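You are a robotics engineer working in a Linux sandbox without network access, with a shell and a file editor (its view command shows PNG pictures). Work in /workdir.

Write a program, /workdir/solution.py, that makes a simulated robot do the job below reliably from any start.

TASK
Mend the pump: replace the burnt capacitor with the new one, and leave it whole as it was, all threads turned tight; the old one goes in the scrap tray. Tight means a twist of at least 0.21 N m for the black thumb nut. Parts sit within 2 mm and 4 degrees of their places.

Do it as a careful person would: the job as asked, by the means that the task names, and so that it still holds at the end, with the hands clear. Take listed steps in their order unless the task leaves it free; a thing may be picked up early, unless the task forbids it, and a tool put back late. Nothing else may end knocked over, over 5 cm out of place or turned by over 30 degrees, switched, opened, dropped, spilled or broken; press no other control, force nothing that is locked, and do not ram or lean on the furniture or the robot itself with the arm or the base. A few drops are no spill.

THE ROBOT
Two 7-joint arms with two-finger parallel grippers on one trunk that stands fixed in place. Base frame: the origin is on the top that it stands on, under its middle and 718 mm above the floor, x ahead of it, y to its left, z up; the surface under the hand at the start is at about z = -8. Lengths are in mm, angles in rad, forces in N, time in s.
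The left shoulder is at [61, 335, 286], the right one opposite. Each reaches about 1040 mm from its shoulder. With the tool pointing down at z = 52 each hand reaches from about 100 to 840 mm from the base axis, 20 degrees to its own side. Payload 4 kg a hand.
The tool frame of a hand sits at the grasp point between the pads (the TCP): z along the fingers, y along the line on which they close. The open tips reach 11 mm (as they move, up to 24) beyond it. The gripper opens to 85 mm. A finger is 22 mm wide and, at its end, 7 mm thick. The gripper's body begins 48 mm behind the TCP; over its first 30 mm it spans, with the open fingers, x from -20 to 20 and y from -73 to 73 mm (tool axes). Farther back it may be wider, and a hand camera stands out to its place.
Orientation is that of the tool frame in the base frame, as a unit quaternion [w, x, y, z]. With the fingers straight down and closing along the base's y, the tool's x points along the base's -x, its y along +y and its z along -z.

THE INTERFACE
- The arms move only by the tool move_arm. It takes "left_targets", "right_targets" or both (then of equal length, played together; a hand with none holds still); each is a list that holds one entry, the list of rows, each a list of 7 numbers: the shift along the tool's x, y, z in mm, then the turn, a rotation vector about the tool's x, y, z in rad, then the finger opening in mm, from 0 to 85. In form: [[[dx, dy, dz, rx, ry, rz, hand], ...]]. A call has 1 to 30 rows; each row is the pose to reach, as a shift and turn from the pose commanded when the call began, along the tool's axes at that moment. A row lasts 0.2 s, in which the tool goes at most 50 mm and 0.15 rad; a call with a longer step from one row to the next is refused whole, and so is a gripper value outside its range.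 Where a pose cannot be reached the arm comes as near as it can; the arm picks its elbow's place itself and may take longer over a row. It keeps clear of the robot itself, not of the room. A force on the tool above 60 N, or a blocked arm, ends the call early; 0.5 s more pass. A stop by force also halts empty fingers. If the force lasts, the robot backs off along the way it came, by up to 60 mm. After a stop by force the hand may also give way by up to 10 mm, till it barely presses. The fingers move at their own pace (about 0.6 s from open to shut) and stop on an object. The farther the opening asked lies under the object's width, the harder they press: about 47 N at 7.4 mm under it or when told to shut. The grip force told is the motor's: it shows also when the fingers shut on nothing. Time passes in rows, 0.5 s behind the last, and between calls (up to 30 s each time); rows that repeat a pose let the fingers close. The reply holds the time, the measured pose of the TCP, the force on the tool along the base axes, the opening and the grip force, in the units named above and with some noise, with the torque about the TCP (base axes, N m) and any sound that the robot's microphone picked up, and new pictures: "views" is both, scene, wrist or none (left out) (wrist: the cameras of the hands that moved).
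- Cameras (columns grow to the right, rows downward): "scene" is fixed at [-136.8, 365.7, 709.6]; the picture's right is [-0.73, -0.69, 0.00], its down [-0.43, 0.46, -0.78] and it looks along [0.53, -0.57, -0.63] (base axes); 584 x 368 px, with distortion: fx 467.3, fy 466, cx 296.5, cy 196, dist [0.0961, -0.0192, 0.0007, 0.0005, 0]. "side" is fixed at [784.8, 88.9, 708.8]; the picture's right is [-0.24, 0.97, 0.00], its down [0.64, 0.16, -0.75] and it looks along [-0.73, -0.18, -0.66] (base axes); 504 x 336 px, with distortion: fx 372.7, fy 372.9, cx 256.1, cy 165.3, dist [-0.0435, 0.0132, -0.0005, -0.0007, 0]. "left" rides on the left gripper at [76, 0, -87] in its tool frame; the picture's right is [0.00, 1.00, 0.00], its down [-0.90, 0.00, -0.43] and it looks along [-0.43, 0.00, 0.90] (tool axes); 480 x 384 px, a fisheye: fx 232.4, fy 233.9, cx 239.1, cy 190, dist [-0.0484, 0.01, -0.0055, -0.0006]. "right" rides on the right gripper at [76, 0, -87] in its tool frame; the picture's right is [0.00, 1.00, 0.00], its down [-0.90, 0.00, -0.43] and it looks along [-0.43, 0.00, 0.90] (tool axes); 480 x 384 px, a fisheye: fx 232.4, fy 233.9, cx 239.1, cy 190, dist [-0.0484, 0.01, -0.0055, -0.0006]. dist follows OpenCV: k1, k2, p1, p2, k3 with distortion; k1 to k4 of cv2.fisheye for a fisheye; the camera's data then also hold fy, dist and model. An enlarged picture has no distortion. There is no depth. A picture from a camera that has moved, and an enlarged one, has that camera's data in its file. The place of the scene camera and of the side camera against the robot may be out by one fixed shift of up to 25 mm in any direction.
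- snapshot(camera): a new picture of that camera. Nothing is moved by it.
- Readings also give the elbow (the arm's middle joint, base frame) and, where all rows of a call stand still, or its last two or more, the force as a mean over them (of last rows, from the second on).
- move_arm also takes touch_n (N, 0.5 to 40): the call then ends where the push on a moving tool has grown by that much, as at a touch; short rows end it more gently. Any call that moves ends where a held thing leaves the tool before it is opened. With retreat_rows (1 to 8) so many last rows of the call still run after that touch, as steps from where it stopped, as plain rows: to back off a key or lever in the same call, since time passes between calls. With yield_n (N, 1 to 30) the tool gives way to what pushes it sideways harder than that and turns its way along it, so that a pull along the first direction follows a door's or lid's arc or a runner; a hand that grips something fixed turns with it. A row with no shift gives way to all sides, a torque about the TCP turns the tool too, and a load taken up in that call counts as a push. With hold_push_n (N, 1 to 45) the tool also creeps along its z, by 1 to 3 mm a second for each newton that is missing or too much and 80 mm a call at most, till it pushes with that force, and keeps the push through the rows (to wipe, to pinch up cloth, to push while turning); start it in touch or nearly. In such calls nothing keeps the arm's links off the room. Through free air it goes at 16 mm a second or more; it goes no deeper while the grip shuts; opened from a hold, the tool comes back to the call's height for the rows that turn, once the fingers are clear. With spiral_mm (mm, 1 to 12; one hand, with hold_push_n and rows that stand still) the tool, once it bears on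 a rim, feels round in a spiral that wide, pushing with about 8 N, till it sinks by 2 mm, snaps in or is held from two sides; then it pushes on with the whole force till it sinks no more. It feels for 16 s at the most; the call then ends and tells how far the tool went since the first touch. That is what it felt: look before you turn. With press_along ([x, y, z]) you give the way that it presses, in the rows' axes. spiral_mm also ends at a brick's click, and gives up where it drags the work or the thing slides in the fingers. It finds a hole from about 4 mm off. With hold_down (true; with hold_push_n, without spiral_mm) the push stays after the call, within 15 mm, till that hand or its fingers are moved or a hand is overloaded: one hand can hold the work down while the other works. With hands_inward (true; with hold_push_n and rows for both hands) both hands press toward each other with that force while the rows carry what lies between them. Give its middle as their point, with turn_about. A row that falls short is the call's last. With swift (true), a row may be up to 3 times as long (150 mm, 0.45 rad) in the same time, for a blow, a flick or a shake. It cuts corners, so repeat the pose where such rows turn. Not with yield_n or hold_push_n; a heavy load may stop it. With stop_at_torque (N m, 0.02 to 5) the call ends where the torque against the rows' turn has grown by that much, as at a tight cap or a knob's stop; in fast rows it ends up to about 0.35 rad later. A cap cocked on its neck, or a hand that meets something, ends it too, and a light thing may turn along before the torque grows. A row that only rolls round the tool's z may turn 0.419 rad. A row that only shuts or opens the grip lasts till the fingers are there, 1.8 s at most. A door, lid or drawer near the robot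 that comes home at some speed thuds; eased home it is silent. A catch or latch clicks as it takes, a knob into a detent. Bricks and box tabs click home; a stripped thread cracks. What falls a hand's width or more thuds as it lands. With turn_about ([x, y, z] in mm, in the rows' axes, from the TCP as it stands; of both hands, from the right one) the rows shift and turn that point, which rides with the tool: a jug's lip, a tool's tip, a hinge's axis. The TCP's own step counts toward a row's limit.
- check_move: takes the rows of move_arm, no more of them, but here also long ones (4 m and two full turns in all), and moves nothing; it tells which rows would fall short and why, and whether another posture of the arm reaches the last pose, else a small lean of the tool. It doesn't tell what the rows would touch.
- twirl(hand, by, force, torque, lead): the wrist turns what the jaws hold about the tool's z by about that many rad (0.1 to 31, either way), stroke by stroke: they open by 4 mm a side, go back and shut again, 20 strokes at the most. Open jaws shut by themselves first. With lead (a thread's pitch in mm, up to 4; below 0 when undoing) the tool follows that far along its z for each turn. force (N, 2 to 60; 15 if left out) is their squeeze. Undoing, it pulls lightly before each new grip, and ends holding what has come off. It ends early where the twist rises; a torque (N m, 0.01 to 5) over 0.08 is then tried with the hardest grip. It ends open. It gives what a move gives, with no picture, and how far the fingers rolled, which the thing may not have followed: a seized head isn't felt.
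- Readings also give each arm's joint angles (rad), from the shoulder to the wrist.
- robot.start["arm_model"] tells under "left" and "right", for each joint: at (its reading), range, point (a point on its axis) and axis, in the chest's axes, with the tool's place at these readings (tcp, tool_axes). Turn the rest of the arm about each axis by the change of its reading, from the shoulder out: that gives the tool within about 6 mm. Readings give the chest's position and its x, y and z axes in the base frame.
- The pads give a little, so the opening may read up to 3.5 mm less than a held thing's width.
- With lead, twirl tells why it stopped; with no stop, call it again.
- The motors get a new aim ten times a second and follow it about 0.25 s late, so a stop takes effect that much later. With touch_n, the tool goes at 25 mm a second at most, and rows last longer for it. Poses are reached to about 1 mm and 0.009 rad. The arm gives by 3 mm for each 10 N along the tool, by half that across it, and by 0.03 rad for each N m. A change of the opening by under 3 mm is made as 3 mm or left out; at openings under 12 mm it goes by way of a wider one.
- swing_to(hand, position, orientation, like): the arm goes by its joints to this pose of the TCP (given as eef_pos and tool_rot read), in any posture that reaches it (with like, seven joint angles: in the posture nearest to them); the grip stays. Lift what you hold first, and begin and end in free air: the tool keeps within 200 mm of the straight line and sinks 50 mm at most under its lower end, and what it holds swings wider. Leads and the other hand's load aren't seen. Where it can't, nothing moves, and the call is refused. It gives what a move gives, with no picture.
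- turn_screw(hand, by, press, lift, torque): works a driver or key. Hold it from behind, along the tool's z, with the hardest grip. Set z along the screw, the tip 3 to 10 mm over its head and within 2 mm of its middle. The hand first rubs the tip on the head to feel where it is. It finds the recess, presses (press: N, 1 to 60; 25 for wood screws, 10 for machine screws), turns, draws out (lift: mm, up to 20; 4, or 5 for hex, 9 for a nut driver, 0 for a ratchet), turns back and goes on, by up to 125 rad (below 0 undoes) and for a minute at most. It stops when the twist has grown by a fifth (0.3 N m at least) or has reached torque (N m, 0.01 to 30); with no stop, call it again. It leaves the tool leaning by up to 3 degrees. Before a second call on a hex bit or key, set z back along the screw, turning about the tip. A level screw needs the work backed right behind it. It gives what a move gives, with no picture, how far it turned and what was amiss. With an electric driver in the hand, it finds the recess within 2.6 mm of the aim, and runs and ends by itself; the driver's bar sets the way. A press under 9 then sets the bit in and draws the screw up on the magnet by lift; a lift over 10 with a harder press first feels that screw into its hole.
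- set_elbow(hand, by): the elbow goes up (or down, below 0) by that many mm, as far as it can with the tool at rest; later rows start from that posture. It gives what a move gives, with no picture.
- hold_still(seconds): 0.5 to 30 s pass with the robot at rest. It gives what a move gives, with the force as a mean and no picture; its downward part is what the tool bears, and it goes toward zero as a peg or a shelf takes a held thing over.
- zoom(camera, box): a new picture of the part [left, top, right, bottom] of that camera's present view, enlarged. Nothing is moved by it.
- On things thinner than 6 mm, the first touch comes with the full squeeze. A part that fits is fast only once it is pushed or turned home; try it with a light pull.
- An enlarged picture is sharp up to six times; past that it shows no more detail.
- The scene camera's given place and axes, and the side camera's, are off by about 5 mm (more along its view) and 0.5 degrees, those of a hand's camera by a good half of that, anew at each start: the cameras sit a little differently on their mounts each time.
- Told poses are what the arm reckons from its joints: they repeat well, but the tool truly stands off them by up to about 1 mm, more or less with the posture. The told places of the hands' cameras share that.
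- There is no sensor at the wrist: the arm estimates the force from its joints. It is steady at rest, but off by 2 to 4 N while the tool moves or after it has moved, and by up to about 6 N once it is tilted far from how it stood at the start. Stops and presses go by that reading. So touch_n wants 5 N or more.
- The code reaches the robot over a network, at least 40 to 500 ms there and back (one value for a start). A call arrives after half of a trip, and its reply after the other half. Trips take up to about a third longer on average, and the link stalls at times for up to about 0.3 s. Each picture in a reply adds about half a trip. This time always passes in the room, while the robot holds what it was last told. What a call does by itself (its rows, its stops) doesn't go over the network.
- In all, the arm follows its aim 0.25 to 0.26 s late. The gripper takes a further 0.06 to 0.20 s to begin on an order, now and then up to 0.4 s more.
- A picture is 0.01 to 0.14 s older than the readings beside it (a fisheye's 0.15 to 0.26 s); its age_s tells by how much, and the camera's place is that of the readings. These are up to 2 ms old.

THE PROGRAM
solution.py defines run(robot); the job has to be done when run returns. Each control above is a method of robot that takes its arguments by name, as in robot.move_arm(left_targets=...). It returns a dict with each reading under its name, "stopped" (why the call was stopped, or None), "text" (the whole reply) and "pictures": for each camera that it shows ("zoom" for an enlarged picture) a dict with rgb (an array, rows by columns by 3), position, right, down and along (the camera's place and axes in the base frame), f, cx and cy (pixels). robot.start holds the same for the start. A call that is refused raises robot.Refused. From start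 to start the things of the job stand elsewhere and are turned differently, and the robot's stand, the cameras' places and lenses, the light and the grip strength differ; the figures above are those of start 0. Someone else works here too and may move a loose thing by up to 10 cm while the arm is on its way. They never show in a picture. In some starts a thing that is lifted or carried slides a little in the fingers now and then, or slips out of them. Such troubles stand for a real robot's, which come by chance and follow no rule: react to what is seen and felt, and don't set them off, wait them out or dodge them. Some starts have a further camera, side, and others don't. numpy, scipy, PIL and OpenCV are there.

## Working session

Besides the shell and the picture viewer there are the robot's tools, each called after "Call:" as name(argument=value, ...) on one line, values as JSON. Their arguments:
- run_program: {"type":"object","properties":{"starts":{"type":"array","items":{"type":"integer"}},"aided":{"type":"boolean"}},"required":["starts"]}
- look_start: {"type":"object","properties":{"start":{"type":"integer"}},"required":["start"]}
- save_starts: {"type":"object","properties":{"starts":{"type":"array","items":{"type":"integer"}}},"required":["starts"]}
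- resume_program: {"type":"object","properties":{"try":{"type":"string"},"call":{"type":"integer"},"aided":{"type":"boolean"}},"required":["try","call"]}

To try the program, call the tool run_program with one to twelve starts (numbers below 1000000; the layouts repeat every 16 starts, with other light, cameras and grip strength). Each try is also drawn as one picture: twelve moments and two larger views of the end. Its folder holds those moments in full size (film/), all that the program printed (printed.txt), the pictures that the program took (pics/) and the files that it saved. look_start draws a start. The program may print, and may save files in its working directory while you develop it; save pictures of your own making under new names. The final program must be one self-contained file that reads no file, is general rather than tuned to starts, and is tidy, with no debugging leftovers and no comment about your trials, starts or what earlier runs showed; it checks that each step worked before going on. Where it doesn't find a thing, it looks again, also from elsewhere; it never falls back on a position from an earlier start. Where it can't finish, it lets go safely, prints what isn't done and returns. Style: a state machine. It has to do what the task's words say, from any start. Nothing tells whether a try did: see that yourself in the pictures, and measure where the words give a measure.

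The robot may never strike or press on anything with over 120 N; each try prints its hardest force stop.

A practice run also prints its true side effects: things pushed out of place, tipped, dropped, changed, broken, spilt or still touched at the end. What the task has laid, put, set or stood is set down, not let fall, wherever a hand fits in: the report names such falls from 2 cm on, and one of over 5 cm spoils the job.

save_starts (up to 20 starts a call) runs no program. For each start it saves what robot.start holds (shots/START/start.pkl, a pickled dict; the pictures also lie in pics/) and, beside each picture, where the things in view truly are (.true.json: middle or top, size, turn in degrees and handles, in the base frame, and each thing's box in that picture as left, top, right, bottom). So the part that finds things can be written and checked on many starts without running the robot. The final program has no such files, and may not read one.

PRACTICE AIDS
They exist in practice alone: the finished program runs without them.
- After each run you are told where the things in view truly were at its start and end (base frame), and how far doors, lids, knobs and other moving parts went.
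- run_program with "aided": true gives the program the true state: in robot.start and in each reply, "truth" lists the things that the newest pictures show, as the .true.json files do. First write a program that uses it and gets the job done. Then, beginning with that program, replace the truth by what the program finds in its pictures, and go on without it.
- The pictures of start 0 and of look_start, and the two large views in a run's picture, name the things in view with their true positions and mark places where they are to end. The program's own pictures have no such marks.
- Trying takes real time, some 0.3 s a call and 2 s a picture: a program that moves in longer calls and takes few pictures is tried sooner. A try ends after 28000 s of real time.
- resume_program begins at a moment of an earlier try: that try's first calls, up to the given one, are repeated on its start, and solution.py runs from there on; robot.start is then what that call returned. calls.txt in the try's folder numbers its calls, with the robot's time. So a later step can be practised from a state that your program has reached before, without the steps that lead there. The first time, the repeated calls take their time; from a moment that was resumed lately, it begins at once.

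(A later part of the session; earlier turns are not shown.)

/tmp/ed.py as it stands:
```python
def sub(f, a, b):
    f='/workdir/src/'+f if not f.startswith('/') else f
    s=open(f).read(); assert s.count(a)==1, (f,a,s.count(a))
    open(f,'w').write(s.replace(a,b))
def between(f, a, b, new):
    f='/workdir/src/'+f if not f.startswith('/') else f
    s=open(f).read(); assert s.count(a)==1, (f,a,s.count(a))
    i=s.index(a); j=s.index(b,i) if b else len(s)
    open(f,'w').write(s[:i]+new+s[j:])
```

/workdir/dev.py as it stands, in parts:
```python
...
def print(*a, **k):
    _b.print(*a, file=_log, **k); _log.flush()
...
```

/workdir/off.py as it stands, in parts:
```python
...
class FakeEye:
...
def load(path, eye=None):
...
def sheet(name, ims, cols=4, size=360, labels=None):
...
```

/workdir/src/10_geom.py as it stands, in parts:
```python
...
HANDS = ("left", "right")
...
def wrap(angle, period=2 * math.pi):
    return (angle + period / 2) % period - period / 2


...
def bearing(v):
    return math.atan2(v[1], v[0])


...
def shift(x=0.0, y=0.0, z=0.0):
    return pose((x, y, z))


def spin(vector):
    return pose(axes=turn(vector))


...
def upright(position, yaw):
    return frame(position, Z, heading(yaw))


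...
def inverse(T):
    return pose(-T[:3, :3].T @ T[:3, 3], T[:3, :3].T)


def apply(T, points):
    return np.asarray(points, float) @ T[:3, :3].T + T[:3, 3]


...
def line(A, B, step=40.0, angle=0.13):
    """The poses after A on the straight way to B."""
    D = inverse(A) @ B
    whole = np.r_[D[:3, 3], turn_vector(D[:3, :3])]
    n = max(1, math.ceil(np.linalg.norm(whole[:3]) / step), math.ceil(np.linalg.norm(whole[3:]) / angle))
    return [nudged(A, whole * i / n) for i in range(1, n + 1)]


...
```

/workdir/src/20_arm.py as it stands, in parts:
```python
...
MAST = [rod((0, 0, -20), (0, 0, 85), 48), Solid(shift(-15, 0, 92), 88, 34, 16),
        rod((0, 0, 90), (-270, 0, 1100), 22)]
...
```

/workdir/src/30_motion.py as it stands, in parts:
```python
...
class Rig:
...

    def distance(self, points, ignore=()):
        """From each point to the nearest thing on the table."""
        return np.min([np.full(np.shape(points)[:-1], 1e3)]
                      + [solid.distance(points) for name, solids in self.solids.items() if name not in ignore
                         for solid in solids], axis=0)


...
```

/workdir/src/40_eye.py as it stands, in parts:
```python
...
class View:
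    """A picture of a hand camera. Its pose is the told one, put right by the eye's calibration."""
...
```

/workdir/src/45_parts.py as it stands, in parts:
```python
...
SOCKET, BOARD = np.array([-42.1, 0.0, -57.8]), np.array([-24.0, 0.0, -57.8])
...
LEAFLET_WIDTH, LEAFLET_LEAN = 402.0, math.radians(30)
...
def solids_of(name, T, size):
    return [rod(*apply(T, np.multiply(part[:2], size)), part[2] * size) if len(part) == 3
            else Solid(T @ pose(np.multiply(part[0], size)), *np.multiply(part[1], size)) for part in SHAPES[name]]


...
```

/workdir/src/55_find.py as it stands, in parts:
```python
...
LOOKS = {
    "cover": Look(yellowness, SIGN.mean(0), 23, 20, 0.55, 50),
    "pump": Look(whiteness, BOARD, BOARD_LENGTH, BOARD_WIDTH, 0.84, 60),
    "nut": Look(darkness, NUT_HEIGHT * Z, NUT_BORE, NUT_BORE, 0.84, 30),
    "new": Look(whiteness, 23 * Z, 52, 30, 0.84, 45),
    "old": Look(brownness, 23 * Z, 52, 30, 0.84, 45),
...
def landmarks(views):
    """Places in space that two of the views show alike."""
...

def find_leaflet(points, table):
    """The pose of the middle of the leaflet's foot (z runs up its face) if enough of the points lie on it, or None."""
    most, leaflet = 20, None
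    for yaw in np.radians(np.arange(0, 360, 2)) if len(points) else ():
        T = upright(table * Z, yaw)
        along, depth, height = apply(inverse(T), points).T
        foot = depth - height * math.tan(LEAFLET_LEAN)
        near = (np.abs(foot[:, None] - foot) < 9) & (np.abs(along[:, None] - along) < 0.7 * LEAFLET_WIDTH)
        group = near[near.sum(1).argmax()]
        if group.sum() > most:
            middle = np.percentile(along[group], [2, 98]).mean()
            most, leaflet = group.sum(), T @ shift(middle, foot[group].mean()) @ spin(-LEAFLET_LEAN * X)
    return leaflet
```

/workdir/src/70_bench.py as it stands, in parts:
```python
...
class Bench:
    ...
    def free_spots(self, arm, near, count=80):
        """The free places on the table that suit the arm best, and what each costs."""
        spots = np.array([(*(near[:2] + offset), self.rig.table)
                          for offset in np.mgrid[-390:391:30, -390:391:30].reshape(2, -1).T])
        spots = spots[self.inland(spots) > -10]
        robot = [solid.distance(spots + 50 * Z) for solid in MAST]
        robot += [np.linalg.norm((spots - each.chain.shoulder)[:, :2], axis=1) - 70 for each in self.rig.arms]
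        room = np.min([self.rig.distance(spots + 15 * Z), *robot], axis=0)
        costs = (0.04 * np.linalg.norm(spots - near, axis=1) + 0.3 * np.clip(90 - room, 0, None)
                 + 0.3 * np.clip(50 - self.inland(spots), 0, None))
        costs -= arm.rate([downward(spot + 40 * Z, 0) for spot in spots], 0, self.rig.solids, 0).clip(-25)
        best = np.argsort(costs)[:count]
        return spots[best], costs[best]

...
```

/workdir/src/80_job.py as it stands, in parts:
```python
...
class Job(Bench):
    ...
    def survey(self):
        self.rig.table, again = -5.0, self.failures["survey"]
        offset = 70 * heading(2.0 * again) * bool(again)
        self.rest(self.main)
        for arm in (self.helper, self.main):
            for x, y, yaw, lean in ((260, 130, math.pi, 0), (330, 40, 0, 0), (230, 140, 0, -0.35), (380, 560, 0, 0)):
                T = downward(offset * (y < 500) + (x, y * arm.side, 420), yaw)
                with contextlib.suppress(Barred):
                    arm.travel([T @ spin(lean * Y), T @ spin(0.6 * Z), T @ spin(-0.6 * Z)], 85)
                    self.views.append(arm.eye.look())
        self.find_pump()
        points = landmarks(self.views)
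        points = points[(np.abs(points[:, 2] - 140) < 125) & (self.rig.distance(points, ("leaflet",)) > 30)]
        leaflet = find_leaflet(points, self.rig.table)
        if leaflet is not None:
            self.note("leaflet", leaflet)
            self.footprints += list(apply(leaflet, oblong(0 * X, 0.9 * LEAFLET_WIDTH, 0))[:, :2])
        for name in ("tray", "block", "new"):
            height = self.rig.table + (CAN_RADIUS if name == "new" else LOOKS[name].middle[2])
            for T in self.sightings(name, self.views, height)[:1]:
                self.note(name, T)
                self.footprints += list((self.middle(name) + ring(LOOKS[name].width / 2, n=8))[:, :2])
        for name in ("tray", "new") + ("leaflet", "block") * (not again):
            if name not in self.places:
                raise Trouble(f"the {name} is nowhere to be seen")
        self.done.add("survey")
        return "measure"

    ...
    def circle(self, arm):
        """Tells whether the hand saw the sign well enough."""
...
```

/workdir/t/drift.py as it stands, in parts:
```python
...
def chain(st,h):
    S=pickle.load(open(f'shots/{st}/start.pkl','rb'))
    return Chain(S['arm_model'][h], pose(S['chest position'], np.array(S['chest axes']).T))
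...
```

View /workdir/view/a.png

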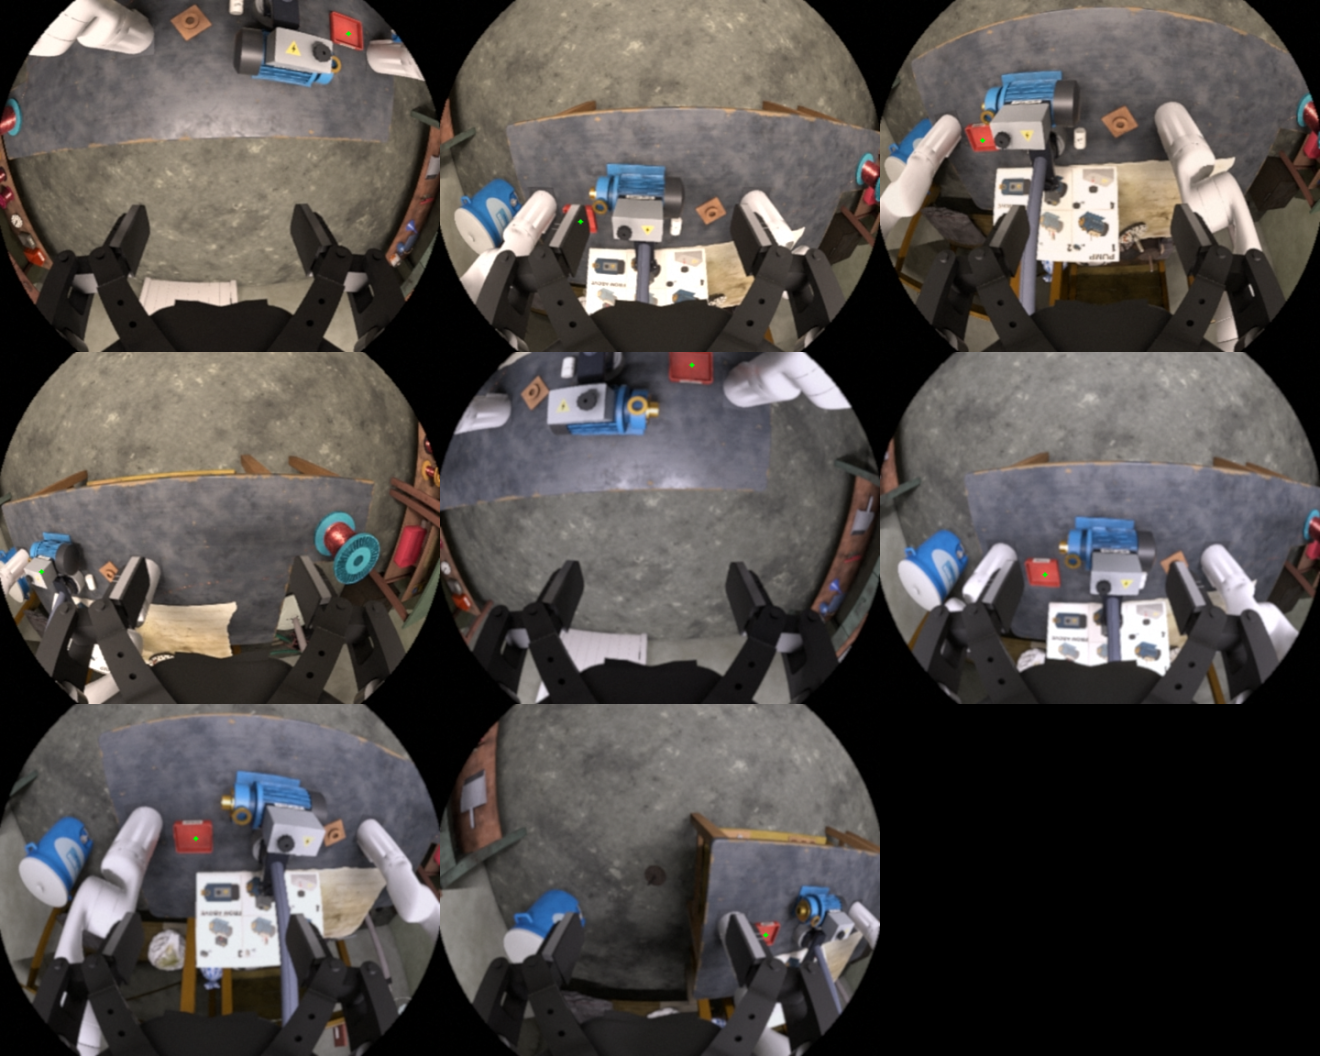

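```bash
cd /workdir && cat > t/leaf.py <<'E'
import sys,re; sys.path.insert(0,'/workdir')
from off import *
for r in sorted(f for p in sys.argv[1:] for f in glob.glob(f'runs/{p}')):
    f=sorted(glob.glob(r+'/v*measure*.pkl'))[-1]; d=pickle.load(open(f,'rb')); t=d['truth']; P=d['places']
    L=P.get('leaflet'); tl=t['water pump leaflet']
    s=''
    for k,n in (('tray','scrap tray'),('block','spares block'),('new','new capacitor')):
        s+=f" {k} {np.linalg.norm((apply(P[k],LOOKS[k].middle)-t[n]['centre'])[:2]):.0f}" if k in P else f' {k} NONE'
    print(r[5:],int(r.split('start')[1])%16,'leaflet',None if L is None else (apply(inverse(L),tl['centre']).round(),round(math.degrees(wrap(bearing(L[:3,0])-math.radians(tl['yaw']))))),s)
E
python3 t/leaf.py '02[023]*'
```

```text
020_start28 12 leaflet (array([  2.,  20., 169.]), -1)  tray 4 block 1 new 5
020_start33 1 leaflet (array([  4.,  22., 158.]), 1)  tray 2 block 1 new 9
020_start36 4 leaflet (array([ 11.,  20., 155.]), 5)  tray 11 block 8 new 7
020_start39 7 leaflet (array([  7.,  19., 153.]), 0)  tray 1 block 2 new 6
020_start41 9 leaflet (array([  8.,  15., 153.]), -1)  tray 3 block 2 new 6
020_start42 10 leaflet (array([  7.,  21., 163.]), 1)  tray 1 block 1 new 2
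020_start43 11 leaflet (array([  1.,  20., 163.]), 1)  tray 3 block 2 new 2
020_start44 12 leaflet (array([ 17.,  17., 167.]), 1)  tray 2 block 4 new 7
020_start45 13 leaflet (array([ -2.,  21., 162.]), 0)  tray 3 block 1 new 10
020_start46 14 leaflet (array([  2.,  21., 168.]), 1)  tray 1 block 0 new 10
020_start47 15 leaflet (array([ 10.,  22., 161.]), 2)  tray 2 block 1 new 7
020_start48 0 leaflet (array([  4.,  15., 151.]), 1)  tray 4 block 3 new 4
022_start49 1 leaflet (array([  6.,  20., 157.]), 1)  tray 3 block 2 new 9
022_start50 2 leaflet (array([  2.,  18., 160.]), -2)  tray 1 block 4 new 3
022_start51 3 leaflet (array([ -1.,  21., 153.]), 0)  tray 1 block 2 new 4
022_start52 4 leaflet (array([ 14.,  11., 149.]), -3)  tray 7 block 6 new 11
022_start53 5 leaflet (array([  2.,  17., 148.]), 1)  tray 4 block 3 new 4
022_start54 6 leaflet (array([  1.,  21., 159.]), 0)  tray 4 block 3 new 6
022_start55 7 leaflet (array([ 12.,  15., 151.]), 0)  tray 3 block 3 new 4
022_start56 8 leaflet (array([  8.,   5., 153.]), 1)  tray 4 block 1 new 2
022_start57 9 leaflet (array([  7.,  16., 153.]), 1)  tray 4 block 4 new 5
022_start58 10 leaflet (array([  1.,  20., 163.]), 1)  tray 2 block 1 new 1
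022_start59 11 leaflet (array([ 11.,  20., 163.]), 1)  tray 1 block 1 new 4
022_start64 0 leaflet (array([  2.,  19., 153.]), 1)  tray 3 block 2 new 7
023_start60 12 leaflet (array([  3.,  20., 169.]), -1)  tray 2 block 4 new 6
023_start61 13 leaflet (array([  5.,  23., 164.]), 0)  tray 1 block 1 new 9
023_start62 14 leaflet (array([ 14.,  18., 167.]), -1)  tray 1 block 2 new 7
023_start63 15 leaflet (array([ -1.,  19., 159.]), 0)  tray 3 block 1 new 9
023_start65 1 leaflet (array([ -0.,  18., 156.]), -1)  tray 4 block 1 new 7
023_start66 2 leaflet (array([ -2.,  18., 160.]), 3)  tray 3 block 1 new 8
023_start67 3 leaflet (array([  1.,  17., 151.]), 0)  tray 6 block 4 new 2
023_start68 4 leaflet (array([  6.,  16., 152.]), 1)  tray 6 block 4 new 12
023_start69 5 leaflet (array([  5.,  14., 146.]), -1)  tray 4 block 3 new 5
023_start70 6 leaflet (array([  3.,  19., 158.]), 0)  tray 5 block 5 new 7
023_start71 7 leaflet (array([  9.,  19., 153.]), 0)  tray 4 block 1 new 2
023_start72 8 leaflet (array([249.,  29., 167.]), 131)  tray 395 block 1 new 5
```

```bash
cd /workdir && cat > t/leaf2.py <<'E'
import sys,re; sys.path.insert(0,'/workdir')
from off import *
def survey_views(r):
    st=pickle.load(open(r+'/start.pk','rb')); vs=[]
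    for h in HANDS:
        e=FakeEye(); e.arm=types.SimpleNamespace(pose=np.eye(4)); vs.append(View(st['pictures'][h],e))
    return vs+[load(f) for f in sorted(glob.glob(r+'/v*survey_f*.png'))][:8]
def pts(r):
    d=pickle.load(open(sorted(glob.glob(r+'/v*measure*.pkl'))[0],'rb')); P=d['places']
    p=landmarks(survey_views(r))
    dist=np.min([s.distance(p) for k in ('pump','cover','nut','stud') for s in solids_of(k,P[k],1.0)],0)
    t=pickle.load(open(sorted(glob.glob(r+'/v*measure*.pkl'))[-1],'rb'))['truth']
    return p[(np.abs(p[:,2]-140)<125)&(dist>30)],P,t['water pump leaflet']
if __name__=='__main__':
    ims=[]
    for r in sys.argv[1:]:
        p,P,t=pts('runs/'+r); im=np.zeros((700,700,3),np.uint8)
        px=lambda q:(int(350-q[1]/2.5),int(350-q[0]/2.5))
        for q in p: cv2.circle(im,px(q),2,(int(255-q[2]*.9),int(min(255,q[2])),255),-1)
        L=P['leaflet']; cv2.line(im,px(apply(L,-200*X)),px(apply(L,200*X)),(0,255,0)); cv2.circle(im,px(t['centre']),6,(255,0,0),2); cv2.circle(im,px(P['pump'][:3,3]),9,(255,255,0),1)
        ims.append(im); print(r,len(p))
    sheet('a',ims,2,600,sys.argv[1:])
E
python3 t/leaf2.py 023_start72 022_start56 023_start68 023_start70
```

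```text
023_start72 134
022_start56 173
023_start68 133
023_start70 791
```

View /workdir/view/a.png

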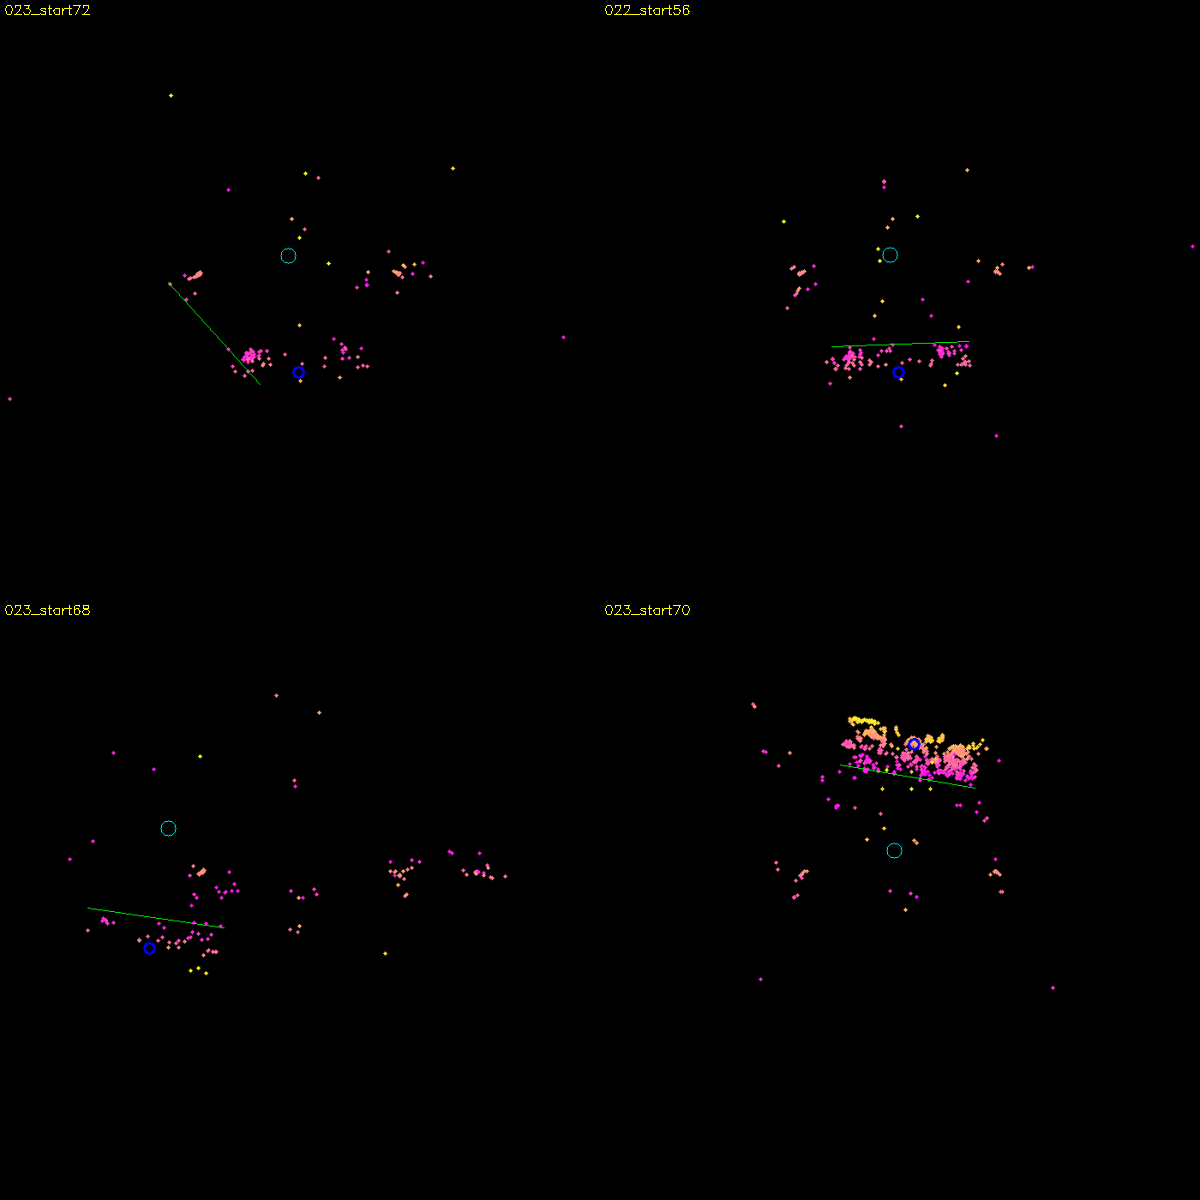

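```bash
cd /workdir && cat > /tmp/e.py <<'E'
from ed import *
between('55_find.py','def find_leaflet',None,'''def find_leaflet(points, table, pump):
    """The pose of the middle of the leaflet's foot (z runs up its face) if enough of the points lie on it, or None.

    It leans back and faces the pump."""
    points = points[np.unique(points // 12, axis=0, return_index=True)[1]]
    most, leaflet = 12, None
    for yaw in np.radians(np.arange(0, 360, 2)) if len(points) else ():
        T = upright((*pump[:2], table), yaw)
        along, depth, height = apply(inverse(T), points).T
        foot = depth - height * math.tan(LEAFLET_LEAN)
        near = (np.abs(foot[:, None] - foot) < 9) & (np.abs(along[:, None] - along) < 0.7 * LEAFLET_WIDTH)
        near &= (foot > 50) & (np.abs(along) < LEAFLET_WIDTH)
        group = near[near.sum(1).argmax()]
        if group.sum() > most:
            middle = np.percentile(along[group], [2, 98]).mean()
            most, leaflet = group.sum(), T @ shift(middle, foot[group].mean()) @ spin(-LEAFLET_LEAN * X)
    return leaflet
''')
sub('30_motion.py','''    def distance(self, points, ignore=()):''','''    def trunk_distance(self, points):
        """From each point to the robot's mast or the nearer of the columns that bear its shoulders."""
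        return np.min([solid.distance(points) for solid in MAST]
                      + [np.linalg.norm((points - arm.chain.shoulder)[:, :2], axis=1) - 70 for arm in self.arms], axis=0)

    def distance(self, points, ignore=()):''')
between('70_bench.py','''        robot = [solid.distance(spots + 50 * Z)''','''        costs = (0.04''','''        room = np.minimum(self.rig.distance(spots + 15 * Z), self.rig.trunk_distance(spots + 50 * Z))
''')
between('80_job.py','''        points = points[(np.abs(points[:, 2] - 140)''','''        if leaflet is not None:''','''        free = np.minimum(self.rig.distance(points, ("leaflet",)), self.rig.trunk_distance(points)) > 30
        leaflet = find_leaflet(points[free & (np.abs(points[:, 2] - 140) < 125)], self.rig.table, self.middle("pump"))
''')
E
PYTHONPATH=. python3 /tmp/e.py; cat > t/leaf3.py <<'E'
import sys,re; sys.path.insert(0,'/workdir'); sys.path.insert(0,'/workdir/t')
from leaf2 import *
for r in sorted(f for p in sys.argv[1:] for f in glob.glob(f'runs/{p}')):
    try: p,P,t=pts(r)
    except Exception as e: continue
    td=np.min([s.distance(p) for s in MAST]+[np.linalg.norm(p[:,:2]-(61,335*k),axis=1)-70 for k in (1,-1)],0); p=p[td>30]
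    pm=apply(P['pump'],BOARD); L=find_leaflet(p,-5,pm)
    if L is None: print(r,'NONE'); continue
    q=apply(inverse(L),p); on=(np.abs(q[:,1])<9)&(np.abs(q[:,0])<220)
    n=len(np.unique(p[on]//12,axis=0))
    print(r[5:],int(r.split('start')[1])%16,apply(inverse(L),t['centre']).round(),round(math.degrees(wrap(bearing(L[:3,0])-math.radians(t['yaw'])))),'n',n,'of',len(np.unique(p//12,axis=0)),'pump',apply(inverse(L@spin(LEAFLET_LEAN*X)),pm)[:2].round())
E
OMP_NUM_THREADS=1 python3 t/leaf3.py '02[023]*' '01[3-9]_start2[04]' '015_start40'
```

```text
013_start20 4 [  6.  25. 158.] 1 n 18 of 68 pump [ -24. -255.]
015_start40 8 [  2.   4. 153.] 1 n 47 of 97 pump [  -6. -260.]
020_start28 12 [ -0.  21. 169.] -1 n 253 of 428 pump [ -40. -158.]
020_start33 1 [  1.  23. 158.] -1 n 256 of 406 pump [ -13. -140.]
020_start36 4 [ 22.  20. 155.] 5 n 28 of 94 pump [ -36. -252.]
020_start39 7 [  5.  19. 153.] 0 n 292 of 420 pump [ -23. -112.]
020_start41 9 [  9.  14. 153.] -1 n 252 of 411 pump [  -8. -185.]
020_start42 10 [  8.  22. 164.] 1 n 258 of 396 pump [ -29. -108.]
020_start43 11 [  1.  20. 163.] 1 n 220 of 400 pump [ -39. -201.]
020_start44 12 [ 15.  17. 167.] 1 n 251 of 460 pump [ -38. -163.]
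020_start45 13 [ -1.  20. 162.] 0 n 272 of 400 pump [ -33. -135.]
020_start46 14 [ -1.  21. 168.] 1 n 185 of 362 pump [ -31. -132.]
020_start47 15 [  1.  20. 160.] 0 n 212 of 465 pump [   7. -106.]
020_start48 0 [  5.  16. 151.] 1 n 264 of 361 pump [ -28. -131.]
022_start49 1 [  4.  20. 157.] 1 n 251 of 339 pump [ -18. -146.]
022_start50 2 [ -2.  18. 160.] -2 n 304 of 498 pump [-49. -95.]
022_start51 3 [ -2.  20. 153.] 0 n 218 of 364 pump [ -24. -257.]
022_start52 4 [ 12.  12. 150.] -5 n 21 of 96 pump [  20. -265.]
022_start53 5 [ -1.  20. 150.] 1 n 252 of 419 pump [ -29. -233.]
022_start54 6 [  0.  21. 159.] 0 n 333 of 434 pump [ -33. -215.]
022_start55 7 [  9.  15. 151.] 0 n 242 of 351 pump [ -21. -121.]
022_start56 8 [ 10.   6. 153.] 1 n 53 of 108 pump [  -1. -259.]
022_start57 9 [ 10.  16. 154.] 1 n 148 of 297 pump [ -14. -177.]
022_start58 10 [ -1.  18. 162.] -1 n 274 of 458 pump [ -35. -110.]
022_start59 11 [  5.  21. 163.] 1 n 216 of 343 pump [ -32. -201.]
022_start64 0 [  9.  20. 154.] 1 n 220 of 354 pump [ -24. -121.]
023_start60 12 [  2.  20. 168.] -1 n 160 of 307 pump [ -34. -154.]
023_start61 13 [  0.  24. 164.] 0 n 202 of 374 pump [ -34. -132.]
023_start62 14 [  8.  19. 167.] -1 n 184 of 307 pump [ -19. -137.]
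023_start63 15 [ -1.  20. 159.] 0 n 260 of 447 pump [   2. -113.]
023_start65 1 [  0.  18. 156.] -1 n 113 of 254 pump [ -18. -141.]
023_start66 2 [ -2.  17. 160.] 3 n 256 of 431 pump [-63. -95.]
023_start67 3 [ -0.  18. 151.] 0 n 238 of 377 pump [ -27. -259.]
023_start68 4 [ 16.  16. 152.] -3 n 24 of 69 pump [  11. -261.]
023_start69 5 [  2.  13. 146.] -1 n 199 of 309 pump [ -16. -240.]
023_start70 6 [  3.  19. 158.] 0 n 269 of 445 pump [ -25. -217.]
023_start71 7 [  5.  19. 153.] 0 n 275 of 451 pump [ -26. -115.]
023_start72 8 [  3.  -4. 148.] 1 n 25 of 72 pump [  -4. -268.]
```

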